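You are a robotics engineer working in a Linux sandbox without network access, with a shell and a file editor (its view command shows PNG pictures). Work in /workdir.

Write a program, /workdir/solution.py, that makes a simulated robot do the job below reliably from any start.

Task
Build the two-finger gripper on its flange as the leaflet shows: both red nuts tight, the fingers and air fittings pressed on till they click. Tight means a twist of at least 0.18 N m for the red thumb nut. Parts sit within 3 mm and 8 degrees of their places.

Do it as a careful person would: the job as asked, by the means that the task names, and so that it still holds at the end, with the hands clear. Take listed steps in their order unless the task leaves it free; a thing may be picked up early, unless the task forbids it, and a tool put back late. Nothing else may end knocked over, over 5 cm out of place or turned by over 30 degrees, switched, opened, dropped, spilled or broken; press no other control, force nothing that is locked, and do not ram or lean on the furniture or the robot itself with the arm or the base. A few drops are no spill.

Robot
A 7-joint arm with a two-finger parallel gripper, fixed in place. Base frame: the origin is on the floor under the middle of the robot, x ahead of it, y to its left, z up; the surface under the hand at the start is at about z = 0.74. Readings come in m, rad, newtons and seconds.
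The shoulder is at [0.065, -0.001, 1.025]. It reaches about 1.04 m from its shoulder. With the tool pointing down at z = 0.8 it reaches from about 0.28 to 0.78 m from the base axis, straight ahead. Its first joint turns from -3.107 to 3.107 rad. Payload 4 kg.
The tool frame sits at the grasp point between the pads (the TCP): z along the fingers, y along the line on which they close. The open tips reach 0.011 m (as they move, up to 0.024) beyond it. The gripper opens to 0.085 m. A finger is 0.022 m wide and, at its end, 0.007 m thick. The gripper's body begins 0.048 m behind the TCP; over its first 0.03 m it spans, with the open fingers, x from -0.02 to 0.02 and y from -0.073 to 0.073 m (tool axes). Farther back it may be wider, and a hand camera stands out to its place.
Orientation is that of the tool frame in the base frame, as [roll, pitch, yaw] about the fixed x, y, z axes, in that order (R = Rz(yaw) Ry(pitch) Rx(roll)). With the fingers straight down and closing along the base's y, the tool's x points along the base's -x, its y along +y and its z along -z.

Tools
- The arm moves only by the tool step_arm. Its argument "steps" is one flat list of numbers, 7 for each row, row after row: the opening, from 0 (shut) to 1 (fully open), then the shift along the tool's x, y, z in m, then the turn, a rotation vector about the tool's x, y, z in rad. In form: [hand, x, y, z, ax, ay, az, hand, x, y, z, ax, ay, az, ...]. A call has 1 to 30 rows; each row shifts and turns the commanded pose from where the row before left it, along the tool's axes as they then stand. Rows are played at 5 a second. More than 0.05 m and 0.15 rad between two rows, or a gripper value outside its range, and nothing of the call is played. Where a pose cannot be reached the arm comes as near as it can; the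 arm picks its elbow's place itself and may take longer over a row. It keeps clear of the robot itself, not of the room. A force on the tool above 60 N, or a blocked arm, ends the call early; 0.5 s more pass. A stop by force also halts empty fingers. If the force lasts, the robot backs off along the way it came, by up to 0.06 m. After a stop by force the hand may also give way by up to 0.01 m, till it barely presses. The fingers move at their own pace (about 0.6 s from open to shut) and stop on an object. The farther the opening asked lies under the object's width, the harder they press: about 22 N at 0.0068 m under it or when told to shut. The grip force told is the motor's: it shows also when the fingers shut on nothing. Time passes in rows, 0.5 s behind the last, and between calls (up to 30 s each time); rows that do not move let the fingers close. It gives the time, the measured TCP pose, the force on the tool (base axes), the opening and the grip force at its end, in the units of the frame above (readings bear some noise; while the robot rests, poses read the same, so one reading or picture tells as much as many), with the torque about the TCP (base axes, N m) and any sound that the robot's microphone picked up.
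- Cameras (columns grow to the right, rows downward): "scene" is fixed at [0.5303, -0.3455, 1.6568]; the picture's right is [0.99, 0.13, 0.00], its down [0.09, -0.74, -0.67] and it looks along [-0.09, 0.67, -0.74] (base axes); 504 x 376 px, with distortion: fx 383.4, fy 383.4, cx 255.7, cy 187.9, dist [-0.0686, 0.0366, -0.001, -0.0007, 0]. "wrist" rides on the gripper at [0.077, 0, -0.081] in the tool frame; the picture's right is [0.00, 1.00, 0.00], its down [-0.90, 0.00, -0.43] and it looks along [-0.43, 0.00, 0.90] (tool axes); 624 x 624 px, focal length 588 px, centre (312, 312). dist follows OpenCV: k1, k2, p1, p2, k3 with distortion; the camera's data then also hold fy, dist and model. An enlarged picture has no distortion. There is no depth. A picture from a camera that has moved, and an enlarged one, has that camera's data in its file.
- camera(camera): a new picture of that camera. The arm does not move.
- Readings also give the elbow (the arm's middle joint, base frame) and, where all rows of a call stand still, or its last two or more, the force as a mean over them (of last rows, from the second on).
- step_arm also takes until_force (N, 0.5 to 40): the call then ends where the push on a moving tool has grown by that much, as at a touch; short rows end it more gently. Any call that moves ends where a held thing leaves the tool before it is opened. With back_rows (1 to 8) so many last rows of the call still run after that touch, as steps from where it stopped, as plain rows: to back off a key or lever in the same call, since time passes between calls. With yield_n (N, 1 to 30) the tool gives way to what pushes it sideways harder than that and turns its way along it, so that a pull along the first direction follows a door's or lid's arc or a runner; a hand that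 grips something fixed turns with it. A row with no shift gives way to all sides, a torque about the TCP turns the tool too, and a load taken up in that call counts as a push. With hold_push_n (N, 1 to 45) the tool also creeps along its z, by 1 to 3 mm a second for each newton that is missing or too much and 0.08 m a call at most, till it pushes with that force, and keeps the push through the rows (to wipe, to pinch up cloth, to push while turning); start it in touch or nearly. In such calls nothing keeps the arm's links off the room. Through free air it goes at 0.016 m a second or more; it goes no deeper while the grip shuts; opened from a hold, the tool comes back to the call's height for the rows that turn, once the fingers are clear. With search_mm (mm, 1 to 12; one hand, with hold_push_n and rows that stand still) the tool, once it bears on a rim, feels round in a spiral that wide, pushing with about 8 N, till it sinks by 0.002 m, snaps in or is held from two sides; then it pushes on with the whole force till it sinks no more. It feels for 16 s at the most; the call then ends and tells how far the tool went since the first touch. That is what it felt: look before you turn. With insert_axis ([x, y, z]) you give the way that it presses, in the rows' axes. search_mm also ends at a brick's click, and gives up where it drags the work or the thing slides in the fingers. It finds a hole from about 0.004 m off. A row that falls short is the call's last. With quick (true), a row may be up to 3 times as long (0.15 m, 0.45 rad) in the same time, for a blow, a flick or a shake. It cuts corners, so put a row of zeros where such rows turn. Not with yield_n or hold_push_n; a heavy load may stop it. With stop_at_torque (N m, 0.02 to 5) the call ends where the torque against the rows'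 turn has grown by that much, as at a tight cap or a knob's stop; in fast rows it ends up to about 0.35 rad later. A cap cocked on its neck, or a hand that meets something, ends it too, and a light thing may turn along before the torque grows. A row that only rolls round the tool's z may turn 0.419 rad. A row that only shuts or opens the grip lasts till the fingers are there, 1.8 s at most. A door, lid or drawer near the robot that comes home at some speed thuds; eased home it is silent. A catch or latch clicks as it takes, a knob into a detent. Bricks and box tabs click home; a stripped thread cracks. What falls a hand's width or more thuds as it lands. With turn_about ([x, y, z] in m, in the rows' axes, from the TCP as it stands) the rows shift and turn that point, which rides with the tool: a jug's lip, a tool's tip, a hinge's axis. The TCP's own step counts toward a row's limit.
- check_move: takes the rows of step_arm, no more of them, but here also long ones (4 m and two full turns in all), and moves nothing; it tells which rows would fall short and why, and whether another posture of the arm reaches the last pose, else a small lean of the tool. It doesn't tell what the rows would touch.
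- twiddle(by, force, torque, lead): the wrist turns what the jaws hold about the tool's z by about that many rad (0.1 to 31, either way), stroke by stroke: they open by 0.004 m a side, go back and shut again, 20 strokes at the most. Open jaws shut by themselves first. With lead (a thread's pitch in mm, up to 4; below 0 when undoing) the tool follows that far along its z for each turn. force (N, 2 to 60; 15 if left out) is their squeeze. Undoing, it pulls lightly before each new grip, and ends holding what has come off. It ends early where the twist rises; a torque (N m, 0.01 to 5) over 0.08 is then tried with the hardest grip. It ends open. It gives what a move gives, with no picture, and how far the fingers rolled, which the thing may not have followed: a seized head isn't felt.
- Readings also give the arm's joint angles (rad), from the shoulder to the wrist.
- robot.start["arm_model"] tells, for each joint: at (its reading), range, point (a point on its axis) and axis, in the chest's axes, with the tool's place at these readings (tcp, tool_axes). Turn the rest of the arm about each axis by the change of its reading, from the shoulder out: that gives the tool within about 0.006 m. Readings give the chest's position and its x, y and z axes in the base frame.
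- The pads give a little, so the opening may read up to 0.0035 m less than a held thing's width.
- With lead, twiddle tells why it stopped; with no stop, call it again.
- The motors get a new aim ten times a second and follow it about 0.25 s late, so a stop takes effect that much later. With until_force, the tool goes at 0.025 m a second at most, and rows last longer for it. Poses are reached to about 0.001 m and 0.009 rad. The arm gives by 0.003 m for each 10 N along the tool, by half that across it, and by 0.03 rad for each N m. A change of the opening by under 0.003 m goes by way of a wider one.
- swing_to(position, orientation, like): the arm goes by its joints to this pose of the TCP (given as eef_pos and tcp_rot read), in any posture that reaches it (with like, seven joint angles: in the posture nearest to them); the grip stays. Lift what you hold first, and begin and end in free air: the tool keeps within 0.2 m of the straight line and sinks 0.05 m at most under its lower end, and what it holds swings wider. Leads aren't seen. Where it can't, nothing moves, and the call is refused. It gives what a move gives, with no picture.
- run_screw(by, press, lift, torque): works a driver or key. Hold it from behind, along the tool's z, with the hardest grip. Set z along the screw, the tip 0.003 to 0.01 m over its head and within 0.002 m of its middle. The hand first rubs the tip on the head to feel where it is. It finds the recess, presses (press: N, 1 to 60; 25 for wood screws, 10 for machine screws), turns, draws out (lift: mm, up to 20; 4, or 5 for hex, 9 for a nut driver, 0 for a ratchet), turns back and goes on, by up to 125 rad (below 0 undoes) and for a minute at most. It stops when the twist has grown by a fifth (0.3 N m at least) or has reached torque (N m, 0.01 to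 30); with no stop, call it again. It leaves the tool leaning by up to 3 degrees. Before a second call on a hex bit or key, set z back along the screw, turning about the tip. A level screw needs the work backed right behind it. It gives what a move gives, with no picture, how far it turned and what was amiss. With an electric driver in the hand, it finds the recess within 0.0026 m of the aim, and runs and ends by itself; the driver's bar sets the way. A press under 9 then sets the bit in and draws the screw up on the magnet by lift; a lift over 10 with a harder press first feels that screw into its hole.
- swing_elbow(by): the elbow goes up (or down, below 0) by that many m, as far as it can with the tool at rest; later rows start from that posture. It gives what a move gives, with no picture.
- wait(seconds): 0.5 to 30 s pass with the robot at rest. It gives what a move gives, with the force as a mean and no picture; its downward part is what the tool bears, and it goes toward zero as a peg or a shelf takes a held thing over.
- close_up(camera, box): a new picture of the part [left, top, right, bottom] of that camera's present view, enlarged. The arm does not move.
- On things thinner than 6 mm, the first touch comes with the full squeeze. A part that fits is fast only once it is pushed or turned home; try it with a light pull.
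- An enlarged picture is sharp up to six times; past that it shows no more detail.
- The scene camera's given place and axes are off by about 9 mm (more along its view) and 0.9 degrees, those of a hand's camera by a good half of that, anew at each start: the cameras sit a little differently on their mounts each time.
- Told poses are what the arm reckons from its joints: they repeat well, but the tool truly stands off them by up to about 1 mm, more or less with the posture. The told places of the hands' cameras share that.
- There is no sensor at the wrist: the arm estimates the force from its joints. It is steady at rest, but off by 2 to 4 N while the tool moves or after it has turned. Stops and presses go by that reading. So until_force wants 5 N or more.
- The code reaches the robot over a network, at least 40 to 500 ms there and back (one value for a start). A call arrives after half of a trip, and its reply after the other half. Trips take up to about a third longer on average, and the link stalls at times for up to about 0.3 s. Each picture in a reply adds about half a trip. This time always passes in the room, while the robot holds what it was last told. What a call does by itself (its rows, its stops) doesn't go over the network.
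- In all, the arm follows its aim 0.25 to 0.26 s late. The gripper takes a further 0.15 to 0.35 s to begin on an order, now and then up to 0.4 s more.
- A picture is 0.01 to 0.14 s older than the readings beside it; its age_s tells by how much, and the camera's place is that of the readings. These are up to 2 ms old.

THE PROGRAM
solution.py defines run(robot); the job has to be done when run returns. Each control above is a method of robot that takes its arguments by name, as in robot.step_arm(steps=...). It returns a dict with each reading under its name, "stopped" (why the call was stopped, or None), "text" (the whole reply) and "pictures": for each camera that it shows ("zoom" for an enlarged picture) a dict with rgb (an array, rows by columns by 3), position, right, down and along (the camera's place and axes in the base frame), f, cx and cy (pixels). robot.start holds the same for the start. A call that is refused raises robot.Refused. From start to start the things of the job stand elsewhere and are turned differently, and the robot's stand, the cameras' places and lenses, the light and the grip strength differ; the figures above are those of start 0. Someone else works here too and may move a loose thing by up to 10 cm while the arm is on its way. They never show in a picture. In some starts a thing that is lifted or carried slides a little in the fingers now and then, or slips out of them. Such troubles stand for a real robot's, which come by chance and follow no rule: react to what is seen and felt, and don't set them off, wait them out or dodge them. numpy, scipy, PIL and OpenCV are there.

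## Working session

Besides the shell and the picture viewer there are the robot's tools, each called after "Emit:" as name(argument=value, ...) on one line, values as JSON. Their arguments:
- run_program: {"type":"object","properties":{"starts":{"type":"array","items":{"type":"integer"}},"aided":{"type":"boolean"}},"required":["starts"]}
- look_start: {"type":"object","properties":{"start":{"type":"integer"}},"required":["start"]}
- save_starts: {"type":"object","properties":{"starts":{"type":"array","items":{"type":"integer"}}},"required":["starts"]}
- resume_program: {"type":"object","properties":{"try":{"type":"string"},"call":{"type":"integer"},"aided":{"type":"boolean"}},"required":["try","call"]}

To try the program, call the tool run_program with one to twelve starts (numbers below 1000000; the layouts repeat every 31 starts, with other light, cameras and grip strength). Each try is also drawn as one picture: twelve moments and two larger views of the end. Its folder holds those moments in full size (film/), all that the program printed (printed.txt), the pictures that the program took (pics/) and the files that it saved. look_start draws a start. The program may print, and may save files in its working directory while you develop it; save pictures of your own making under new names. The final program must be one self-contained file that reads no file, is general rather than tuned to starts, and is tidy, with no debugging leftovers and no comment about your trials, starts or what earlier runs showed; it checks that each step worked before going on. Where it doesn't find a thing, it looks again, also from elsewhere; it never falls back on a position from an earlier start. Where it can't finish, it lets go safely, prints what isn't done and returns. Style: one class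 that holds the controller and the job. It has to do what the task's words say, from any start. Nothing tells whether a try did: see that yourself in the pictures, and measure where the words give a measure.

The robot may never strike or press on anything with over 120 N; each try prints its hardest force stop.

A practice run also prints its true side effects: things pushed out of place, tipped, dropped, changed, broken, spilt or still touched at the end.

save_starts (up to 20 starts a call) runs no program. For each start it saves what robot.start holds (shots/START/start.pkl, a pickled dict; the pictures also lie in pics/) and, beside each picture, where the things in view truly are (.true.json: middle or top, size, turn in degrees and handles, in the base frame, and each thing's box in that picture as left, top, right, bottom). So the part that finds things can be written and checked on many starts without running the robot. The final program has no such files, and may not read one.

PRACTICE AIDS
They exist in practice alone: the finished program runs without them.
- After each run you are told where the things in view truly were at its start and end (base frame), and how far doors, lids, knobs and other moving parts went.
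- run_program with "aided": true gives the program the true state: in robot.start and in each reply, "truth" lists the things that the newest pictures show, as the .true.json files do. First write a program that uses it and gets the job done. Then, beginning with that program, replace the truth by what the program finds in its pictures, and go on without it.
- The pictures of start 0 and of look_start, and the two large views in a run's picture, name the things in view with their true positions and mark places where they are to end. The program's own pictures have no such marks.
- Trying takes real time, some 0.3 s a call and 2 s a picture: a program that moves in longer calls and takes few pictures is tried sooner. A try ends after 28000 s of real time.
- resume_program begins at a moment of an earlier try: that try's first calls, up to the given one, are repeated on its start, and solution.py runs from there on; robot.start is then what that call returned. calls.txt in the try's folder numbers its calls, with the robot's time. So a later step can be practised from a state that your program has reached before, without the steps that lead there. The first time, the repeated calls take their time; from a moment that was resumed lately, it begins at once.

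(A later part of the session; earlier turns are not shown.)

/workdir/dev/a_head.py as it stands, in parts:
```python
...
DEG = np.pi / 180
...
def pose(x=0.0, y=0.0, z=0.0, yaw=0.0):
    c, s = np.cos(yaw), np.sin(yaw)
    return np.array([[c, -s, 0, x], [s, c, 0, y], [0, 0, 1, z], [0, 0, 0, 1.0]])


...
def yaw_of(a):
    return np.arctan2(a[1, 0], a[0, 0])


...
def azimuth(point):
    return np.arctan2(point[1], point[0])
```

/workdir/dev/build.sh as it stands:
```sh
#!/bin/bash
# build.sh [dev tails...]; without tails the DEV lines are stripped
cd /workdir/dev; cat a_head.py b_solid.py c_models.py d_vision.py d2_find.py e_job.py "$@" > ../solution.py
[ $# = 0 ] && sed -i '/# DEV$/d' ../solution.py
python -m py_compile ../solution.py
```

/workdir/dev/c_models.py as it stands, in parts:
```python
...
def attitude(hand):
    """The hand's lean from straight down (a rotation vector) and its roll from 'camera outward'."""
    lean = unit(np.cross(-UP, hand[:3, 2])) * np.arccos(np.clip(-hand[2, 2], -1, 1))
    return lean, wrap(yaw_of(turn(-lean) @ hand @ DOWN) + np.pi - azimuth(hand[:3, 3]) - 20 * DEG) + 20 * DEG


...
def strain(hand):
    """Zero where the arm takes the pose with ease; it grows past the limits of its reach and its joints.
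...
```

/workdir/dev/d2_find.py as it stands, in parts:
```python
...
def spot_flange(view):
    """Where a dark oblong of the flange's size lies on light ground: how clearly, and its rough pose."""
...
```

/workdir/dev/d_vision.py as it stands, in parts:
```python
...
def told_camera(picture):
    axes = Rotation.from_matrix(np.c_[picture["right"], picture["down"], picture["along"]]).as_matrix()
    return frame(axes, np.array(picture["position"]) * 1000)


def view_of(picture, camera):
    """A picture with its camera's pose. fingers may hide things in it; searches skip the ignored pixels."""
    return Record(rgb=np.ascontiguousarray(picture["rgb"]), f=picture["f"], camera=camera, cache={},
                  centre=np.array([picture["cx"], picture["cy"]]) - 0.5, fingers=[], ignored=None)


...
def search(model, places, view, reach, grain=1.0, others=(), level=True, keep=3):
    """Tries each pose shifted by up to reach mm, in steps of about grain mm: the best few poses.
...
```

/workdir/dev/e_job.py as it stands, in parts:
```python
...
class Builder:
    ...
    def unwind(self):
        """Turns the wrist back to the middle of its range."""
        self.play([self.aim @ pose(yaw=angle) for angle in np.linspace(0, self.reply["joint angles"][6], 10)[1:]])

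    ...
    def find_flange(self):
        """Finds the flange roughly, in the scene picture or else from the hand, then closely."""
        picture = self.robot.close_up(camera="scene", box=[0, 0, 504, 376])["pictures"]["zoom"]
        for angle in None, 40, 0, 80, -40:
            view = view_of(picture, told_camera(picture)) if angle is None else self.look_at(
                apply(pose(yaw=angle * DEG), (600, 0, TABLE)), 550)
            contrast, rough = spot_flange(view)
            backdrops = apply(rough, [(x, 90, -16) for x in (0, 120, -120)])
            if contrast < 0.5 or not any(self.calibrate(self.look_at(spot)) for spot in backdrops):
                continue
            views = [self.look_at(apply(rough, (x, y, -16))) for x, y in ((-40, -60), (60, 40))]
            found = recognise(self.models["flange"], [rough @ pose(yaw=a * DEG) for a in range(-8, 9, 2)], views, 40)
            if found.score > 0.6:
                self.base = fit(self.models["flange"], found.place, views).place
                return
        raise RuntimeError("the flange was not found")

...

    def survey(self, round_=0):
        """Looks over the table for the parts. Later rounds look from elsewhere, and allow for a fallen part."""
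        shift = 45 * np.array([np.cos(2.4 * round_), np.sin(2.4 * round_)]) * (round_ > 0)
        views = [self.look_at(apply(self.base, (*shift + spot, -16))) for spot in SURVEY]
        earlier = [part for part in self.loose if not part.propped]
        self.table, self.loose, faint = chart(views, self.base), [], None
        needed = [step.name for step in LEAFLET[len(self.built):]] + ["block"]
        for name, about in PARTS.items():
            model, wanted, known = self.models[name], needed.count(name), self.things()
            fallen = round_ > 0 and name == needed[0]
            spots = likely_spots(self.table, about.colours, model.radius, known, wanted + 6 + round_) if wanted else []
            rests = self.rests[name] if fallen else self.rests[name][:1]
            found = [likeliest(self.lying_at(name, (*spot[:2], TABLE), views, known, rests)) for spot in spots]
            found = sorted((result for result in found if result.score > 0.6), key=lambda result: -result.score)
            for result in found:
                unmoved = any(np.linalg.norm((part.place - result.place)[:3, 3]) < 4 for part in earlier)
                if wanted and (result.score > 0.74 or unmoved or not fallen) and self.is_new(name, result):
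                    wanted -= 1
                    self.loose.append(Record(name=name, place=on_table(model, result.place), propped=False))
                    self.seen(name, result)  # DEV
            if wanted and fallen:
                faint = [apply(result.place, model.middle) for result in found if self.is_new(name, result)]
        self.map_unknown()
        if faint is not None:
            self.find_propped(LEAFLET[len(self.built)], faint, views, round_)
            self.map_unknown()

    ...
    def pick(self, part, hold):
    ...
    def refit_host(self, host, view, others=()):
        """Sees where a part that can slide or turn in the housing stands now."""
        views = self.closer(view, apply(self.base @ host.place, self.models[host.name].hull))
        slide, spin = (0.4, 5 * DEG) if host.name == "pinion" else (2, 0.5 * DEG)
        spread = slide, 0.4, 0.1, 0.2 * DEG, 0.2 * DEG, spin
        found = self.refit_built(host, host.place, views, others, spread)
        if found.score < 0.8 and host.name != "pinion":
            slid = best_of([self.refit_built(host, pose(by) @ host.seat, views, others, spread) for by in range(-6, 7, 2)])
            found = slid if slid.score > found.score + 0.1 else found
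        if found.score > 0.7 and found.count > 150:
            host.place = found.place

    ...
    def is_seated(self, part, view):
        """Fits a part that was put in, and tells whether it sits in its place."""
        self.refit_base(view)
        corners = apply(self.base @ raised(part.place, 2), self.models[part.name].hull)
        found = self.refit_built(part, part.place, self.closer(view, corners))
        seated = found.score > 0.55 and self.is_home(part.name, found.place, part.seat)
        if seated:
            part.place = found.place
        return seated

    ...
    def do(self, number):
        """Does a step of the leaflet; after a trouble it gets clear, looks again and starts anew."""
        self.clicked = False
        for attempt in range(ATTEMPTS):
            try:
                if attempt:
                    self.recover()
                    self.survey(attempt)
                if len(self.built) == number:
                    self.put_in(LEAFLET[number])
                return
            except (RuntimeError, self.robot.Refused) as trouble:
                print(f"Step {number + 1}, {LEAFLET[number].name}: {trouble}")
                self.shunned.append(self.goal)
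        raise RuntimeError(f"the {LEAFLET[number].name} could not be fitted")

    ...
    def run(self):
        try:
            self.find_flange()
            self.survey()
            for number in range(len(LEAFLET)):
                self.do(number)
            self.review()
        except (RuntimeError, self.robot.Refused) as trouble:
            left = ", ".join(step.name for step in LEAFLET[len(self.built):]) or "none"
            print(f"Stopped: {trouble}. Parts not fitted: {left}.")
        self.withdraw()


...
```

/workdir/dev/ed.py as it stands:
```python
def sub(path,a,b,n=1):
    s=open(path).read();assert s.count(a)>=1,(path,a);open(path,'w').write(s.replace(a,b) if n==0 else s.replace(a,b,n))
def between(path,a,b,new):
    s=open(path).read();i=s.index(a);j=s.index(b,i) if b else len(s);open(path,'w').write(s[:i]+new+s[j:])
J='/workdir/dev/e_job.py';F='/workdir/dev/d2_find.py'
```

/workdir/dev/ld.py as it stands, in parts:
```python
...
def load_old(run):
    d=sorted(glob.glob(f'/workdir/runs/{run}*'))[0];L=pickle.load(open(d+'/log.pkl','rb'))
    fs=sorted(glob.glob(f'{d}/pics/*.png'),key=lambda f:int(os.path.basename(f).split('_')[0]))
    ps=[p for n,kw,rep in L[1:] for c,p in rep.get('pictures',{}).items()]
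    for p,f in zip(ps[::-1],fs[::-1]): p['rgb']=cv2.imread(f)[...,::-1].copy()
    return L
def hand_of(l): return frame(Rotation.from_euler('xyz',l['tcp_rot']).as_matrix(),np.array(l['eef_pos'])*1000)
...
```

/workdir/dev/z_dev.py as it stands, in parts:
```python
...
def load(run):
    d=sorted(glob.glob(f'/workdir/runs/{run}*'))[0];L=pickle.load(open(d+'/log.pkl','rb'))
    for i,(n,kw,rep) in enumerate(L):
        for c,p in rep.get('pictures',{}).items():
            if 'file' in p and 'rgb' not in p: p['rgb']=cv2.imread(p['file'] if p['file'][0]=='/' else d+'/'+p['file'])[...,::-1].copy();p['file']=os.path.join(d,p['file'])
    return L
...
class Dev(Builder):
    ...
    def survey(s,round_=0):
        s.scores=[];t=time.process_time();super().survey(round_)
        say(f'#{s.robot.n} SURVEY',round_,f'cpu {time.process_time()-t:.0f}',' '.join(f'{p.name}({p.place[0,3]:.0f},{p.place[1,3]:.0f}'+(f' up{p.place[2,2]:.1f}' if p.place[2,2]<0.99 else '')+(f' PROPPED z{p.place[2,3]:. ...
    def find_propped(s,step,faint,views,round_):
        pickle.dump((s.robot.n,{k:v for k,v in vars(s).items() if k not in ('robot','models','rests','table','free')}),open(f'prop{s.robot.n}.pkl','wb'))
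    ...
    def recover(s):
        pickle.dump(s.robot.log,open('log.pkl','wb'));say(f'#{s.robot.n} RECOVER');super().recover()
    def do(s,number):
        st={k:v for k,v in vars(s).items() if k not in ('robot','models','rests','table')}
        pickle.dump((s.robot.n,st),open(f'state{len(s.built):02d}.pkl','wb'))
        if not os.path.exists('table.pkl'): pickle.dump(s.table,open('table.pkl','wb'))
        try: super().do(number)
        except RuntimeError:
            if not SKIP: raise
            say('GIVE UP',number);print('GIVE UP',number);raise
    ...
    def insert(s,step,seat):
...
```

View /tmp/m.png

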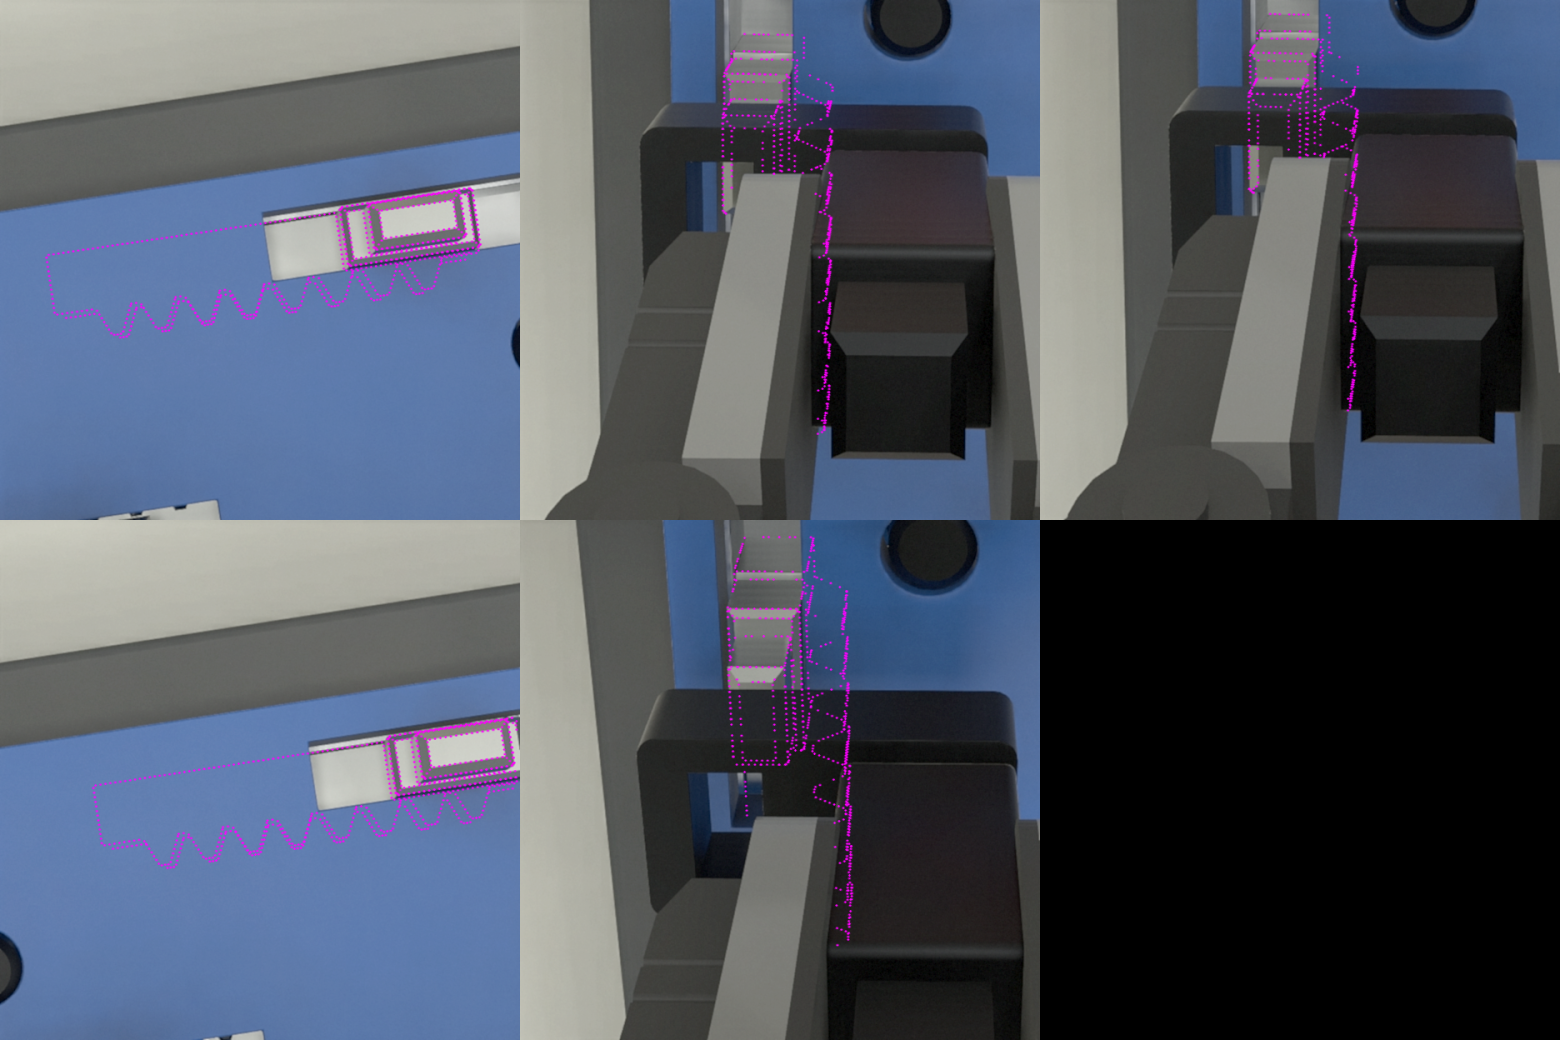

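```bash
cd /workdir/dev; python - <<'EOF'
from ed import *
sub(J,"found.score > 0.7 and found.count > 150","found.score > 0.7 and found.count > 80")
sub(J,'''        if seated:
            part.place = found.place
''','''        if seated:
            part.place = pose(*found.place[:2, 3], part.seat[2, 3], yaw_of(found.place))
''')
EOF
cd /workdir/runs; awk '/FORCED DROP finger/{f=1} f' 034_start69/dev.txt | cut -c1-230 | head -60; echo; grep -n "left the tool\|slipped" -B6 034_start42/dev.txt | tail -12 | cut -c1-230;  tail -32 034_start42/dev.txt | cut -c1-200
```

```text
#605 FORCED DROP finger assembly [378. 434. 900.]
#607 RECOVER
#640 SURVEY 1 cpu 11 block(149,482)0.89 tip(508,144)1.0 tip(419,184)1.0 sensor(220,333)0.89 fitting(344,674)0.74 finger(477,487 up-0.1)0.94
#643 base: score 0.96 n 488 d [-0.3   0.17  0.05] [-0.   0.   0.1]
#644 built rack: score 0.78 n 790 d [ 0.08 -0.17 -0.  ] [-0.1 -0.  -0.8]
#644 PLAN finger t 1462.8 at [477. 487. 751.] up -0.07 cost 0.3/1.3 gap 25.9 pt (0, 0, 27) lean 0/0 roll -60/94 PARK
#647 guess finger[0.93, 0.27, 0.39, 0.93, 0.46, 0.24, 0.08, 0.93]: score 0.93 n 136 d [0.72 0.4  0.01] [0.  0.  0.4]
#648 loose finger[(0.89,894),(0.89,894),(0.89,894)]: score 0.89 n 894 d [0.74 0.33 0.06] [0.  0.1 0.3]
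#651 picked gap 15.9 force 30.7
#656 held finger: score 0.83 n 846 d [-0.02 -0.03 -0.63] [-0.1 -0.2 -0.1]
#660 PLAN finger t 1497.0 at [531. 292. 751.] up -0.07 cost 15.8/22.9 gap 25.9 pt (0, 0, 27) lean 60/34 roll 95/-62 PARK
#663 guess finger[0.92, 0.2, 0.57, 0.93, 0.73, 0.33, 0.18, 0.92]: score 0.93 n 173 d [ 0.22  0.34 -0.  ] [ 0.  -0.  -0.1]
#664 loose finger[(0.95,822),(0.95,822),(0.68,734),(0.95,822)]: score 0.95 n 822 d [0.24 0.3  0.05] [ 0.  -0.  -0.2]
#669 picked gap 15.9 force 30.5
#671   t 1519.5 heard None stop stopped in row 7: the held thing left the tool; the commanded pose is now the measured one gap 0.0 at [552. 257. 896.] F [-2.0, 2.5, -0.1]
#671 RECOVER
#703 SURVEY 2 cpu 11 block(149,482)0.94 tip(508,144)1.0 tip(419,184)1.0 sensor(220,333)0.9 fitting(344,674)0.77 finger(560,310 up-0.1)0.94
#706 base: score 0.97 n 470 d [ 0.38 -0.13 -0.17] [-0.   0.  -0.1]
#707 built rack: score 0.83 n 790 d [ 0.01 -0.04 -0.02] [-0.2 -0.  -0.4]
#707 PLAN finger t 1576.5 at [560. 310. 751.] up -0.07 cost 27.2/42.6 gap 59 pt (0, 0, 24.5) lean 60/30 roll 74/55 PARK
#710 guess finger[0.93, 0.19, 0.48, 0.93, 0.71, 0.31, 0.25, 0.93]: score 0.93 n 170 d [ 0.06 -0.36 -0.  ] [0.  0.  0.4]
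#711 loose finger[(0.95,820),(0.95,820),(0.95,820)]: score 0.95 n 820 d [ 0.12 -0.44  0.01] [0.  0.  0.3]
#716 picked gap 49.1 force 30.7
#721 held finger: score 0.84 n 942 d [ 0.58 -0.2  -0.09] [ 0.4 -1.5 -0.5]
#725 PLAN finger t 1612.4 at [245. 523. 748.] up -0.01 cost 12.6/25.0 gap 25.9 pt (0, 0, 27) lean 30/61 roll -33/64 PARK
#729 guess finger[0.89, 0.3, 0.38, 0.33, 0.89, 0.59, 0.23, 0.89]: score 0.89 n 188 d [-0.92  0.16  0.04] [-0.   0.   0.3]
#730 loose finger[(0.85,1194),(0.85,1194),(0.85,1194)]: score 0.85 n 1194 d [-0.78  0.22  0.07] [-0.   0.   0.2]
#733 picked gap 15.9 force 30.5
#735   t 1629.5 heard None stop stopped in row 7: the held thing left the tool; the commanded pose is now the measured one gap 0.0 at [271. 539. 895.] F [0.6, 1.9, 0.6]
#735 RECOVER
#768 FIND PROPPED faint []
#777 base: score 0.98 n 596 d [-0.17 -0.1  -0.01] [0.  0.  0.1]
#777 propped finger: score 0.49 n 199 d [ -0.01  -5.64 -56.12] [  60.7 -163.9  -30.7]
#777 propped finger: score 0.28 n 149 d [-33.02 -10.16   4.39] [-52.1 -87.8 -20.5]
#777 propped finger: score 0.21 n 410 d [-11.1  -11.49 -24.21] [-109.9  -42.9  -95.4]
#777 propped finger: score 0.14 n 511 d [-34.11 -15.44 -38.31] [-111.1  -43.7  -99.5]
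#786 propped finger: score 0.78 n 398 d [  6.8  -15.12 -34.81] [-133.9  -48.8   16.8]
#795 confirm finger: score 0.80 n 414 d [ 0.05  0.11 -0.56] [-0.6  0.1 -0.2]
#795 SURVEY 3 cpu 187 block(149,482)0.93 tip(508,144)1.0 tip(419,184)0.99 sensor(220,334)0.89 fitting(344,674)0.77 finger(337,482 up-0.8 PROPPED z780)
#798 base: score 0.96 n 480 d [ 0.19 -0.14  0.08] [-0.   0.  -0.1]
#799 built rack: score 0.81 n 788 d [-0.05 -0.01 -0.  ] [-0.1 -0.  -0.2]
#799 PLAN finger t 1778.0 at [337. 482. 780.] up -0.78 cost 3.4/5.6 gap 25.9 pt (0, 0, 27) lean 15/6 roll 73/-86 PARK
#804 RECOVER

87-#304 guess cover[0.65, 0.65, 0.38, 0.65]: score 0.65 n 182 d [0.1  0.28 0.03] [0. 0. 0.]
88-#305 loose cover[(0.93,1223),(0.93,1223),(0.93,1223)]: score 0.93 n 1223 d [0.15 0.2  0.1 ] [-0. -0.  0.]
89-#308 picked gap 57.9 force 29.4
90:#309   t 484.8 heard None stop stopped in row 4: the held thing left the tool; the commanded pose is now the measured one gap 0.0 at [849. 235. 784.] F [0.0, 0.9, -1.5]
--
177-#634 base: score 0.95 n 452 d [ 0.09 -0.3   0.1 ] [ 0.  0. -0.]
178-#635 built finger: score 0.90 n 1218 d [-0.15  0.37 -0.38] [-0.2  0.  -0.4]
179-#635 PLAN tip t 1395.4 at [550. 217. 740.] up 1.00 cost 0.0/0.2 gap 30 pt (0, 0, 11) lean 0/0 roll -8/15 
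180-#638 guess tip[1.0, 1.0, 0.6, 0.85, 0.61, 1.0]: score 1.00 n 130 d [ 0.05  0.06 -0.01] [ 0.  -0.   0.5]
181-#639 loose tip[(1.0,394),(1.0,394),(0.61,394),(1.0,394)]: score 1.00 n 394 d [0.09 0.05 0.14] [-0.  -0.   0.7]
182-#642 picked gap 20.1 force 29.1
183:#645   t 1410.7 heard thud, thud stop stopped in row 8: the held thing left the tool; the commanded pose is now the measured one gap 0.0 at [598. 347. 875.] F [-0.8, 1.0, -1.3]
#718 built finger: score 0.83 n 1002 d [ 0.02 -0.09 -0.03] [-0.  0.  0.]
#720 INSERT tip aside [0. 0.] height 0.76 clicked False shift [-0.79  0.46] off [0.01 0.64] F [-1.6, -1.5, 4.1]
#724 base: score 0.95 n 467 d [-0.01  0.    0.16] [0. 0. 0.]
#725 built tip: score 1.00 n 394 d [-0.08  0.07  0.6 ] [-0.1  0.   1. ]
#725 RECOVER
#757 FIND PROPPED faint []
#766 base: score 0.90 n 633 d [-0.35  0.3  -0.44] [-0.  -0.   0.1]
#766 propped tip: score 0.00 n 0 d [  0.     0.   -24.95] [0. 0. 0.]
#766 propped tip: score 0.00 n 0 d [  0.     0.   -24.95] [0. 0. 0.]
#766 propped tip: score 0.00 n 0 d [  0.     0.   -24.95] [0. 0. 0.]
#766 propped tip: score 0.00 n 0 d [  0.     0.   -24.95] [0. 0. 0.]
#776 propped tip: score 0.00 n 0 d [  0.     0.   -24.95] [0. 0. 0.]
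#785 propped tip: score 0.00 n 0 d [  0.     0.   -24.95] [0. 0. 0.]
#785 SURVEY 1 cpu 60 block(327,446)0.94 sensor(228,469)0.88 fitting(501,447)0.76
#785 RECOVER
#817 FIND PROPPED faint []
#826 base: score 0.98 n 472 d [-0.06 -0.43  0.09] [-0.   0.  -0.1]
#826 propped tip: score 0.00 n 0 d [  0.     0.   -24.95] [0. 0. 0.]
#826 propped tip: score 0.00 n 409 d [ 8.99 -1.97 -6.12] [-38.9  77.4  69.3]
#826 propped tip: score 0.00 n 393 d [-9.3  10.75 -6.46] [ 53.5  86.8 -33.4]
#826 propped tip: score 0.00 n 0 d [  0.     0.   -24.95] [0. 0. 0.]
#836 propped tip: score 0.00 n 411 d [ -9.3  -16.1   -1.15] [  74.3   21.2 -103.9]
#845 propped tip: score 0.00 n 0 d [  0.     0.   -24.95] [0. 0. 0.]
#845 SURVEY 2 cpu 62 block(327,446)0.96 sensor(228,469)0.88 fitting(501,447)0.75
#845 RECOVER
#877 FIND PROPPED faint [[944. 550. 749.]]
#886 base: score 0.99 n 563 d [0.16 0.58 0.03] [0. 0. 0.]
#886 propped tip: score 0.00 n 0 d [  0.     0.   -24.95] [0. 0. 0.]
#886 propped tip: score 0.00 n 0 d [  0.     0.   -24.95] [0. 0. 0.]
#886 propped tip: score 0.00 n 0 d [  0.     0.   -24.95] [0. 0. 0.]
#886 propped tip: score 0.01 n 374 d [ 26.99 -12.46   3.09] [-79.2   5.2 -69.9]
#893 RECOVER
```

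```bash
cd /workdir/runs; cat > /tmp/w/sl.py <<'EOF'
import glob,re,sys,pickle,numpy as np
tot=0
for f in sorted(glob.glob(sys.argv[1]+'/dev.txt')):
    plan=None;pick=None;picks=0;out=[];prev=''
    for l in open(f):
        if ' PLAN ' in l: plan=l
        if 'picked' in l: pick=l;picks+=1
        if 'left the tool' in l or ('RECOVER' in l and 'picked' in prev):
            m=re.search(r'PLAN (\w+).* up (\S+) cost (\S+) gap \S+ pt (\(.*?\)) lean (\S+)',plan)
            out.append(f'   {m[1]} up {m[2]} cost {m[3]} pt {m[4]} lean {m[5]} pick {pick.split()[0]} F {pick.split()[-1]} lost {l.split()[0]} '+' '.join(re.findall(r'row \d+|at \[.*?\]',l))+' from '+re.search(r'at (\[.*?\])',plan)[1])
        prev=l
    print(f.split('/')[0],'picks',picks,'lost',len(out));print('\n'.join(out)) if out else 0
EOF
python /tmp/w/sl.py '03[0-4]*'
```

```text
030_start1 picks 31 lost 0
030_start13 picks 24 lost 1
   nut up 1.00 cost 0.0/0.0 pt (0, 0, 11) lean 0/0 pick #863 F 21.7 lost #866 row 7 at [493. 378. 833.] from [420. 452. 740.]
030_start2 picks 32 lost 0
030_start6 picks 17 lost 1
   pinion up 1.00 cost 0.0/13.2 pt (0, 0, 10.5) lean 0/0 pick #72 F 29.4 lost #75 row 9 at [364. 380. 832.] from [361. 183. 740.]
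031_start105 picks 16 lost 0
031_start31 picks 16 lost 0
031_start35 picks 19 lost 1
   pinion up 1.00 cost 0.1/13.6 pt (0, 0, 10.5) lean 0/0 pick #69 F 21.5 lost #72 row 9 at [565. -65. 846.] from [ 485. -253.  740.]
031_start36 picks 16 lost 0
031_start38 picks 17 lost 0
031_start44 picks 18 lost 0
031_start46 picks 17 lost 0
031_start63 picks 16 lost 0
031_start64 picks 16 lost 0
031_start68 picks 18 lost 1
   cover up 1.00 cost 0.3/3.6 pt (0, 0, 6.2) lean 0/0 pick #182 F 24.7 lost #185 row 14 at [490. 268. 823.] from [602. 178. 740.]
031_start72 picks 16 lost 0
031_start96 picks 17 lost 0
032_start32 picks 35 lost 1
   nut up 1.00 cost 0.2/0.2 pt (0, 0, 11) lean 0/0 pick #445 F 39.6 lost #448 row 10 at [316. 413. 833.] from [511. 428. 740.]
032_start34 picks 30 lost 0
032_start39 picks 24 lost 0
032_start40 picks 21 lost 2
   pinion up 1.00 cost 0.1/12.4 pt (0, 0, 10.5) lean 0/0 pick #69 F 33.8 lost #71  from [663. 272. 740.]
   pinion up 1.00 cost 0.1/12.4 pt (0, 0, 10.5) lean 0/0 pick #110 F 34.2 lost #113 row 4 at [606. 291. 830.] from [662. 271. 740.]
032_start42 picks 30 lost 0
032_start45 picks 29 lost 0
032_start66 picks 30 lost 1
   housing up 1.00 cost 0.1/0.5 pt (0, -39.7, 14) lean 0/0 pick #52 F 41.8 lost #53  from [646. 287. 740.]
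032_start69 picks 1 lost 0
033_start40 picks 3 lost 0
034_start41 picks 0 lost 0
034_start42 picks 21 lost 2
   cover up 1.00 cost 14.4/23.8 pt (0, 0, 6.2) lean 30/30 pick #308 F 29.4 lost #309 row 4 at [849. 235. 784.] from [850. 235. 740.]
   tip up 1.00 cost 0.0/0.2 pt (0, 0, 11) lean 0/0 pick #642 F 29.1 lost #645 row 8 at [598. 347. 875.] from [550. 217. 740.]
034_start46 picks 26 lost 2
   cover up 1.00 cost 0.5/0.5 pt (0, 0, 6.2) lean 0/0 pick #346 F 37.0 lost #350 row 17 at [397. 586. 803.] from [524. 364. 791.]
   finger up 1.00 cost 0.3/0.4 pt (0, 0, 27) lean 0/0 pick #506 F 37.0 lost #509 row 12 at [499. 319. 850.] from [414. 184. 740.]
034_start65 picks 36 lost 4
   rack up 1.00 cost 0.1/7.8 pt (20, 0, 18) lean 0/0 pick #127 F 42.6 lost #130 row 11 at [538. 367. 838.] from [532. 553. 740.]
   cover up 1.00 cost 0.1/3.5 pt (0, 0, 6.2) lean 0/0 pick #571 F 42.8 lost #574 row 15 at [500. 380. 824.] from [386. 585. 740.]
   finger up -0.07 cost 27.2/40.9 pt (0, 0, 24.5) lean 60/30 pick #1201 F 42.3 lost #1204 row 16 at [602. 198. 792.] from [621. 297. 751.]
   tip up 1.00 cost 0.1/0.2 pt (0, 0, 11) lean 0/1 pick #1288 F 42.7 lost #1291 row 10 at [545. 346. 891.] from [750. 193. 740.]
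034_start69 picks 23 lost 3
   nut up 1.00 cost 0.0/0.1 pt (0, 0, 11) lean 0/0 pick #501 F 31.3 lost #502  from [551. 178. 740.]
   finger up -0.07 cost 15.8/22.9 pt (0, 0, 27) lean 60/34 pick #669 F 30.5 lost #671 row 7 at [552. 257. 896.] from [531. 292. 751.]
   finger up -0.01 cost 12.6/25.0 pt (0, 0, 27) lean 30/61 pick #733 F 30.5 lost #735 row 7 at [271. 539. 895.] from [245. 523. 748.]
034_start71 picks 27 lost 4
   housing up 1.00 cost 0.0/0.4 pt (0, -39.7, 14) lean 0/0 pick #56 F 25.7 lost #57  from [368. 499. 740.]
   cover up 1.00 cost 0.3/3.3 pt (0, 0, 6.2) lean 0/0 pick #282 F 26.4 lost #284 row 4 at [718.  99. 821.] from [718.  98. 740.]
   finger up 1.00 cost 0.2/0.6 pt (0, 0, 27) lean 0/0 pick #513 F 25.7 lost #516 row 8 at [438. 275. 848.] from [403. 250. 740.]
   finger up -0.01 cost 10.5/22.9 pt (0, 0, 27) lean 30/61 pick #584 F 26.2 lost #586 row 7 at [328. 471. 893.] from [357. 454. 748.]
034_start74 picks 30 lost 0
034_start77 picks 22 lost 1
   rack up 1.00 cost 1.2/1.2 pt (0, 0, 6.5) lean 0/0 pick #155 F 28.0 lost #157 row 4 at [560. 500. 822.] from [561. 500. 740.]
```

```bash
cd /workdir/dev; python - <<'EOF'
from ed import *
sub(J,'''                if attempt:
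                    self.recover()
                    self.survey(attempt)
''','''                if attempt:
                    self.recover()
                if self.base is None:
                    self.find_flange()
                if attempt or self.table is None:
                    self.survey(attempt)
''')
sub(J,'''            self.find_flange()
            self.survey()
            for number''','''            for number''')
sub(J,'''        picture = self.robot.close_up(camera="scene"''','''        if abs(self.reply["joint angles"][6] - attitude(self.aim)[1]) > np.pi:
            self.unwind()
        picture = self.robot.close_up(camera="scene"''')
sub(J,"def survey(self, round_=0):","def survey(self, round_):")
Z='/workdir/dev/z_dev.py'
sub(Z,"        if not os.path.exists('table.pkl'): pickle.dump(s.table,open('table.pkl','wb'))\n","")
sub(Z,"super().survey(round_)\n","super().survey(round_)\n        if not os.path.exists('table.pkl'): pickle.dump(s.table,open('table.pkl','wb'))\n")
EOF
cd /tmp/w; cat > t10.py <<'EOF'
import sys; sys.path.insert(0,'/workdir/dev')
from ld import *
seen=set();rows=[]
for f in glob.glob('/workdir/shots/*/start.pkl')+glob.glob('/workdir/runs/03*/log.pkl'):
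    s=pickle.load(open(f,'rb'));s=s[0][2] if isinstance(s,list) else s
    if 'eef_pos' not in s: continue
    h=hand_of(s);k=tuple(np.round(h[:3,3]))
    if k in seen: continue
    seen.add(k);rows.append((round(azimuth(h[:3,3])/DEG),f.split('/')[3],np.round(h[:3,3]),round(attitude(h)[1]/DEG),np.round(np.degrees(s['joint angles'])),round(strain(h))))
for r in sorted(rows,key=lambda r:r[0]): print(*r)
EOF
python t10.py
```

```text
-8 034_start41 [ 468.  -68. 1064.] 188 [  14.   15.   32.   87.   -8.   80. -162.] 14
6 034_start65 [ 524.   54. 1039.] 174 [-30.  37. -67.  78.  33.  86. 145.] 0
7 032_start40 [ 540.   62. 1018.] 174 [-25.  37. -59.  78.  31.  82. 147.] 0
8 031_start35 [ 454.   65. 1074.] 172 [-34.  23. -64.  86.  21.  84. 149.] 0
12 031_start64 [ 448.   96. 1099.] 168 [-25.  19. -56.  82.  16.  87. 150.] 0
13 15 [ 441.  105. 1105.] 166 [-32.  25. -73.  81.  24.  91. 141.] 0
14 032_start32 [ 429.  108. 1022.] 166 [-28.  22. -61.  96.  20.  74. 143.] 0
15 2 [ 485.  127. 1056.] 165 [-21.  30. -63.  81.  27.  85. 139.] 0
16 034_start42 [ 443.  123. 1060.] 164 [-25.  24. -64.  87.  22.  82. 140.] 0
16 031_start96 [ 442.  126. 1039.] 164 [-10.  17. -38.  91.  11.  75. 151.] 0
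17 14 [ 441.  132. 1042.] 163 [-23.  24. -62.  90.  22.  79. 139.] 0
19 9 [ 512.  181. 1001.] 161 [  0.  31. -36.  80.  18.  75. 143.] 0
19 12 [ 435.  149. 1036.] 161 [-20.  24. -60.  91.  21.  78. 137.] 0
19 1 [ 434.  145. 1059.] 161 [-16.  19. -51.  88.  15.  80. 144.] 0
24 13 [ 395.  179. 1066.] 155 [ -4.  14. -41.  91.   9.  79. 143.] 0
24 033_start40 [ 645.  282. 1040.] 0 [26. 30.  0. 73.  1. 52. -3.] 0
28 4 [ 483.  259. 1004.] 152 [ 19.  29. -20.  78.  10.  75. 141.] 0
31 8 [ 394.  237. 1105.] 149 [ 28.  14. -10.  80.   2.  86. 143.] 0
33 031_start63 [ 454.  299. 1056.] 147 [ 34.  26.  -5.  71.   2.  83. 141.] 0
35 031_start36 [420. 291. 999.] 145 [ 30.  24. -13.  86.   6.  71. 136.] 0
35 031_start44 [ 378.  262. 1076.] 145 [ 28.  15. -15.  84.   4.  81. 137.] 0
39 7 [ 402.  323. 1002.] 141 [ 38.  25.  -8.  84.   3.  72. 134.] 0
42 032_start69 [ 343.  306. 1066.] 138 [ 47.  15.   1.  86.  -0.  80. 133.] 0
44 031_start68 [ 330.  320. 1100.] 136 [ 50.  14.   1.  80.  -0.  86. 131.] 0
44 034_start77 [ 330.  320. 1069.] 136 [ 50.  15.   0.  85.   0.  80. 130.] 0
44 031_start72 [ 342.  331. 1023.] 136 [ 48.  19.  -2.  88.   1.  73. 130.] 0
46 031_start31 [ 299.  305. 1063.] 134 [ 50.  11.  -2.  91.   0.  78. 128.] 0
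47 10 [ 314.  336. 1076.] 133 [ 51.  15.  -2.  83.   1.  81. 127.] 0
47 031_start38 [ 295.  311. 1047.] 133 [ 49.  12.  -5.  93.   1.  75. 126.] 0
52 6 [ 286.  360. 1048.] 128 [ 56.  17.  -2.  87.   1.  77. 122.] 0
53 034_start46 [ 282.  377. 1062.] 127 [ 59.  18.   0.  82.   0.  80. 121.] 0
57 032_start66 [ 253.  384. 1095.] 123 [ 70.  16.  10.  79.  -3.  86. 120.] 0
60 032_start45 [ 231.  398. 1088.] 120 [ 64.  17.  -3.  79.   1.  84. 112.] 0
65 0 [ 193.  416. 1098.] 115 [ 76.  17.   6.  77.  -2.  86. 109.] 0
67 11 [ 180.  423. 1007.] 113 [ 75.  20.   1.  89.  -0.  71. 106.] 0
68 031_start105 [ 140.  350. 1086.] 112 [ 76.   6.  -1.  92.   0.  81. 103.] 0
74 5 [ 130.  441. 1070.] 106 [ 82.  19.   1.  79.  -0.  82. 100.] 0
75 032_start39 [ 120.  462. 1029.] 105 [81. 23. -2. 81.  1. 76. 97.] 0
79 032_start34 [  87.  451. 1054.] 101 [85. 20. -2. 81.  1. 80. 93.] 0
84 3 [  39.  374. 1072.] 96 [92.  9. -1. 92.  0. 79. 87.] 0
92 034_start71 [-13. 460. 998.] 89 [96. 24. -5. 85.  2. 71. 79.] 0
94 034_start74 [ -27.  375. 1088.] 86 [ 86.  11. -21.  87.   4.  82.  73.] 0
```

Emit:
save_starts(starts=[310,311,312,313,314,315,316,317,318,319,320,321,322,323,324,325,341,342,343,344])

```text
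shots/310: start.pkl, pics/000_scene.true.json, pics/000_wrist.true.json
shots/311: start.pkl, pics/000_scene.true.json, pics/000_wrist.true.json
shots/312: start.pkl, pics/000_scene.true.json, pics/000_wrist.true.json
shots/313: start.pkl, pics/000_scene.true.json, pics/000_wrist.true.json
shots/314: start.pkl, pics/000_scene.true.json, pics/000_wrist.true.json
shots/315: start.pkl, pics/000_scene.true.json, pics/000_wrist.true.json
shots/316: start.pkl, pics/000_scene.true.json, pics/000_wrist.true.json
shots/317: start.pkl, pics/000_scene.true.json, pics/000_wrist.true.json
shots/318: start.pkl, pics/000_scene.true.json, pics/000_wrist.true.json
shots/319: start.pkl, pics/000_scene.true.json, pics/000_wrist.true.json
shots/320: start.pkl, pics/000_scene.true.json, pics/000_wrist.true.json
shots/321: start.pkl, pics/000_scene.true.json, pics/000_wrist.true.json
shots/322: start.pkl, pics/000_scene.true.json, pics/000_wrist.true.json
shots/323: start.pkl, pics/000_scene.true.json, pics/000_wrist.true.json
shots/324: start.pkl, pics/000_scene.true.json, pics/000_wrist.true.json
shots/325: start.pkl, pics/000_scene.true.json, pics/000_wrist.true.json
shots/341: start.pkl, pics/000_scene.true.json, pics/000_wrist.true.json
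shots/342: start.pkl, pics/000_scene.true.json, pics/000_wrist.true.json
shots/343: start.pkl, pics/000_scene.true.json, pics/000_wrist.true.json
shots/344: start.pkl, pics/000_scene.true.json, pics/000_wrist.true.json
```

Emit:
save_starts(starts=[345,346,347,348,349,350,351,352,353,354,355,356,372,373,374,375,376,377,378,379])

```text
shots/345: start.pkl, pics/000_scene.true.json, pics/000_wrist.true.json
shots/346: start.pkl, pics/000_scene.true.json, pics/000_wrist.true.json
shots/347: start.pkl, pics/000_scene.true.json, pics/000_wrist.true.json
shots/348: start.pkl, pics/000_scene.true.json, pics/000_wrist.true.json
shots/349: start.pkl, pics/000_scene.true.json, pics/000_wrist.true.json
shots/350: start.pkl, pics/000_scene.true.json, pics/000_wrist.true.json
shots/351: start.pkl, pics/000_scene.true.json, pics/000_wrist.true.json
shots/352: start.pkl, pics/000_scene.true.json, pics/000_wrist.true.json
shots/353: start.pkl, pics/000_scene.true.json, pics/000_wrist.true.json
shots/354: start.pkl, pics/000_scene.true.json, pics/000_wrist.true.json
shots/355: start.pkl, pics/000_scene.true.json, pics/000_wrist.true.json
shots/356: start.pkl, pics/000_scene.true.json, pics/000_wrist.true.json
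shots/372: start.pkl, pics/000_scene.true.json, pics/000_wrist.true.json
shots/373: start.pkl, pics/000_scene.true.json, pics/000_wrist.true.json
shots/374: start.pkl, pics/000_scene.true.json, pics/000_wrist.true.json
shots/375: start.pkl, pics/000_scene.true.json, pics/000_wrist.true.json
shots/376: start.pkl, pics/000_scene.true.json, pics/000_wrist.true.json
shots/377: start.pkl, pics/000_scene.true.json, pics/000_wrist.true.json
shots/378: start.pkl, pics/000_scene.true.json, pics/000_wrist.true.json
shots/379: start.pkl, pics/000_scene.true.json, pics/000_wrist.true.json
```

Emit:
save_starts(starts=[380,381,382,383,384,385,386,387,403,404,405,406,407,408,409,410,411,412,413,414])

```text
shots/380: start.pkl, pics/000_scene.true.json, pics/000_wrist.true.json
shots/381: start.pkl, pics/000_scene.true.json, pics/000_wrist.true.json
shots/382: start.pkl, pics/000_scene.true.json, pics/000_wrist.true.json
shots/383: start.pkl, pics/000_scene.true.json, pics/000_wrist.true.json
shots/384: start.pkl, pics/000_scene.true.json, pics/000_wrist.true.json
shots/385: start.pkl, pics/000_scene.true.json, pics/000_wrist.true.json
shots/386: start.pkl, pics/000_scene.true.json, pics/000_wrist.true.json
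shots/387: start.pkl, pics/000_scene.true.json, pics/000_wrist.true.json
shots/403: start.pkl, pics/000_scene.true.json, pics/000_wrist.true.json
shots/404: start.pkl, pics/000_scene.true.json, pics/000_wrist.true.json
shots/405: start.pkl, pics/000_scene.true.json, pics/000_wrist.true.json
shots/406: start.pkl, pics/000_scene.true.json, pics/000_wrist.true.json
shots/407: start.pkl, pics/000_scene.true.json, pics/000_wrist.true.json
shots/408: start.pkl, pics/000_scene.true.json, pics/000_wrist.true.json
shots/409: start.pkl, pics/000_scene.true.json, pics/000_wrist.true.json
shots/410: start.pkl, pics/000_scene.true.json, pics/000_wrist.true.json
shots/411: start.pkl, pics/000_scene.true.json, pics/000_wrist.true.json
shots/412: start.pkl, pics/000_scene.true.json, pics/000_wrist.true.json
shots/413: start.pkl, pics/000_scene.true.json, pics/000_wrist.true.json
shots/414: start.pkl, pics/000_scene.true.json, pics/000_wrist.true.json
```

Emit:
save_starts(starts=[415,416,417,418,434,435,436,437,438,439,440,441,442,443,444,445,446,447,448,449])

```text
shots/415: start.pkl, pics/000_scene.true.json, pics/000_wrist.true.json
shots/416: start.pkl, pics/000_scene.true.json, pics/000_wrist.true.json
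shots/417: start.pkl, pics/000_scene.true.json, pics/000_wrist.true.json
shots/418: start.pkl, pics/000_scene.true.json, pics/000_wrist.true.json
shots/434: start.pkl, pics/000_scene.true.json, pics/000_wrist.true.json
shots/435: start.pkl, pics/000_scene.true.json, pics/000_wrist.true.json
shots/436: start.pkl, pics/000_scene.true.json, pics/000_wrist.true.json
shots/437: start.pkl, pics/000_scene.true.json, pics/000_wrist.true.json
shots/438: start.pkl, pics/000_scene.true.json, pics/000_wrist.true.json
shots/439: start.pkl, pics/000_scene.true.json, pics/000_wrist.true.json
shots/440: start.pkl, pics/000_scene.true.json, pics/000_wrist.true.json
shots/441: start.pkl, pics/000_scene.true.json, pics/000_wrist.true.json
shots/442: start.pkl, pics/000_scene.true.json, pics/000_wrist.true.json
shots/443: start.pkl, pics/000_scene.true.json, pics/000_wrist.true.json
shots/444: start.pkl, pics/000_scene.true.json, pics/000_wrist.true.json
shots/445: start.pkl, pics/000_scene.true.json, pics/000_wrist.true.json
shots/446: start.pkl, pics/000_scene.true.json, pics/000_wrist.true.json
shots/447: start.pkl, pics/000_scene.true.json, pics/000_wrist.true.json
shots/448: start.pkl, pics/000_scene.true.json, pics/000_wrist.true.json
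shots/449: start.pkl, pics/000_scene.true.json, pics/000_wrist.true.json
```

```bash
cd /tmp/w; cat > t11.py <<'EOF'
import sys; sys.path.insert(0,'/workdir/dev')
from ld import *
rows=[]
for f in glob.glob('/workdir/shots/???/start.pkl'):
    s=pickle.load(open(f,'rb'));h=hand_of(s)
    pic=s['pictures']['scene'];v=view_of(pic,told_camera(pic));c,rough=spot_flange(v)
    T=json.load(open(f.replace('start.pkl','pics/000_scene.true.json')))['things']
    rows.append((round(azimuth(h[:3,3])/DEG),f.split('/')[3],np.round(h[:3,3]),round(attitude(h)[1]/DEG),np.round(np.degrees(s['joint angles'])),round(strain(h)),round(float(c),2),np.round(rough[:2,3]),round(yaw_of(rough)/DEG),s['pictures']['wrist']['rgb'].mean((0,1)).round()))
rows.sort(key=lambda r:r[0])
for r in rows[:10]+rows[-10:]: print(*r)
print('low contrast');[print(*r) for r in sorted(rows,key=lambda r:r[6])[:6]]
print('dark');[print(*r) for r in sorted(rows,key=lambda r:r[-1].sum())[:3]]
print('bright');[print(*r) for r in sorted(rows,key=lambda r:-r[-1].sum())[:3]]
print('cast');[print(*r) for r in sorted(rows,key=lambda r:r[-1][0]/r[-1][2])[:2]+sorted(rows,key=lambda r:-r[-1][0]/r[-1][2])[:2]]
print(min(r[2][2] for r in rows))
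EOF
python t11.py
```

```text
-28 376 [ 484. -259. 1018.] -152 [ -12.   29.   32.   77.  -15.   78. -136.] 17 0.97 [630.  80.] -88 [141. 144. 140.]
-9 320 [ 501.  -78. 1053.] 189 [  11.   21.   31.   83.  -11.   80. -160.] 15 0.95 [470. 292.] -40 [116. 113. 105.]
3 375 [ 459.   21. 1058.] 177 [  58.   37.   96.   91.  -37.   93. -142.] 2 0.98 [511. 387.] -44 [110. 110. 108.]
5 449 [ 458.   40. 1101.] 175 [-31.  18. -51.  82.  14.  87. 161.] 0 0.92 [503. 363.] -48 [127. 124. 118.]
8 407 [ 454.   67. 1036.] 172 [-34.  25. -64.  91.  23.  78. 147.] 0 0.97 [614.  48.] -88 [87. 89. 84.]
9 439 [537.  84. 998.] 171 [-22.  37. -57.  80.  31.  79. 144.] 0 0.97 [471. 335.] -44 [135. 132. 119.]
12 380 [ 449.   98. 1105.] 168 [-28.  22. -63.  81.  20.  89. 147.] 0 0.97 [407. 403.] -44 [114. 115. 108.]
13 385 [ 447.  105. 1080.] 167 [-30.  25. -67.  85.  23.  86. 142.] 0 0.99 [543. 331.] -44 [117. 117. 111.]
15 348 [ 407.  110. 1105.] 165 [-38.  22. -78.  87.  21.  89. 140.] 0 1.0 [391. 403.] -44 [116. 117. 117.]
16 346 [ 442.  128. 1075.] 164 [-16.  18. -47.  86.  13.  82. 148.] 0 0.97 [443. 331.] -44 [105. 108. 107.]
86 383 [  31.  458. 1057.] 94 [96. 21.  4. 79. -1. 81. 88.] 0 0.96 [595. 335.] -48 [55. 52. 49.]
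89 372 [  10.  460. 1022.] 91 [94. 22. -3. 83.  1. 75. 83.] 0 0.99 [499. 355.] -44 [74. 77. 79.]
91 443 [  -5.  376. 1102.] 89 [98.  9. -2. 86.  0. 85. 80.] 0 0.97 [478. 328.] -40 [74. 70. 67.]
92 409 [ -12.  376. 1074.] 88 [93. 10. -9. 90.  2. 80. 78.] 0 0.96 [338. 380.] -40 [109. 108.  99.]
93 379 [ -25.  459. 1021.] 87 [95. 23. -8. 82.  3. 75. 77.] 0 0.99 [395. 411.] -48 [80. 78. 74.]
95 384 [ -31.  375. 1104.] 85 [ 88.  11. -19.  84.   4.  85.  73.] 0 0.98 [339. 399.] -44 [104. 104.  96.]
95 312 [ -34.  421. 1051.] 85 [ 91.  18. -16.  85.   5.  78.  73.] 0 0.99 [399. 327.] -48 [88. 84. 74.]
97 316 [ -45.  374. 1090.] 83 [ 76.  14. -38.  86.   8.  83.  66.] 1 0.96 [346. 380.] -40 [87. 86. 84.]
98 343 [ -54.  372. 1095.] 82 [ 82.  13. -32.  85.   7.  84.  66.] 2 0.98 [403. 299.] -48 [98. 99. 93.]
103 322 [ -87.  366. 1061.] 76 [ 76.  18. -49.  89.  14.  79.  54.] 7 0.99 [319. 419.] -44 [66. 67. 65.]
low contrast
64 440 [ 203.  413. 1030.] 116 [ 69.  19.  -2.  87.   1.  74. 109.] 0 0.88 [334. 376.] -40 [151. 154. 146.]
17 321 [521. 155. 997.] 163 [ -9.  34. -48.  80.  25.  77. 140.] 0 0.9 [607. 351.] -44 [130. 128. 123.]
23 378 [ 408.  176. 1047.] 157 [ -5.  16. -42.  92.  11.  76. 142.] 0 0.91 [358. 368.] -40 [114. 119. 116.]
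5 449 [ 458.   40. 1101.] 175 [-31.  18. -51.  82.  14.  87. 161.] 0 0.92 [503. 363.] -48 [127. 124. 118.]
59 414 [ 244.  401. 1038.] 121 [ 64.  19.  -2.  85.   1.  76. 114.] 0 0.92 [583. 375.] -48 [114. 111. 106.]
23 351 [ 477.  201. 1000.] 157 [  1.  28. -38.  85.  18.  73. 139.] 0 0.93 [499. 279.] -44 [125. 125. 122.]
dark
86 383 [  31.  458. 1057.] 94 [96. 21.  4. 79. -1. 81. 88.] 0 0.96 [595. 335.] -48 [55. 52. 49.]
35 314 [ 374.  266. 1097.] 145 [ 29.  14. -15.  81.   4.  85. 136.] 0 0.98 [610.  68.] -92 [69. 67. 62.]
103 322 [ -87.  366. 1061.] 76 [ 76.  18. -49.  89.  14.  79.  54.] 7 0.99 [319. 419.] -44 [66. 67. 65.]
bright
27 411 [ 485.  244. 1010.] 153 [ 14.  29. -26.  78.  12.  76. 140.] 0 0.97 [403. 403.] -48 [165. 165. 160.]
18 347 [ 492.  159. 1053.] 162 [ -8.  27. -45.  78.  19.  83. 143.] 0 0.96 [342. 376.] -40 [151. 157. 156.]
40 374 [ 350.  298. 1065.] 140 [ 43.  15.  -3.  86.   1.  80. 134.] 0 0.98 [387. 339.] -48 [156. 152. 147.]
cast
56 435 [ 282.  416. 1040.] 124 [ 63.  23.   2.  79.  -1.  78. 119.] 0 0.99 [355. 363.] -44 [102. 111. 114.]
36 437 [ 343.  246. 1066.] 144 [ 29.  10. -15.  92.   3.  78. 136.] 0 0.98 [499. 375.] -44 [118. 127. 128.]
40 318 [353. 292. 997.] 140 [ 39.  17.  -8.  95.   3.  68. 133.] 0 0.97 [399. 411.] -44 [108.  97.  87.]
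33 310 [ 429.  275. 1074.] 147 [ 33.  21.  -6.  76.   2.  84. 142.] 0 0.96 [515. 367.] -44 [134. 124. 111.]
997.0
```

```bash
cd /workdir/dev; ./build.sh z_dev.py
```

```text
(no output)
```

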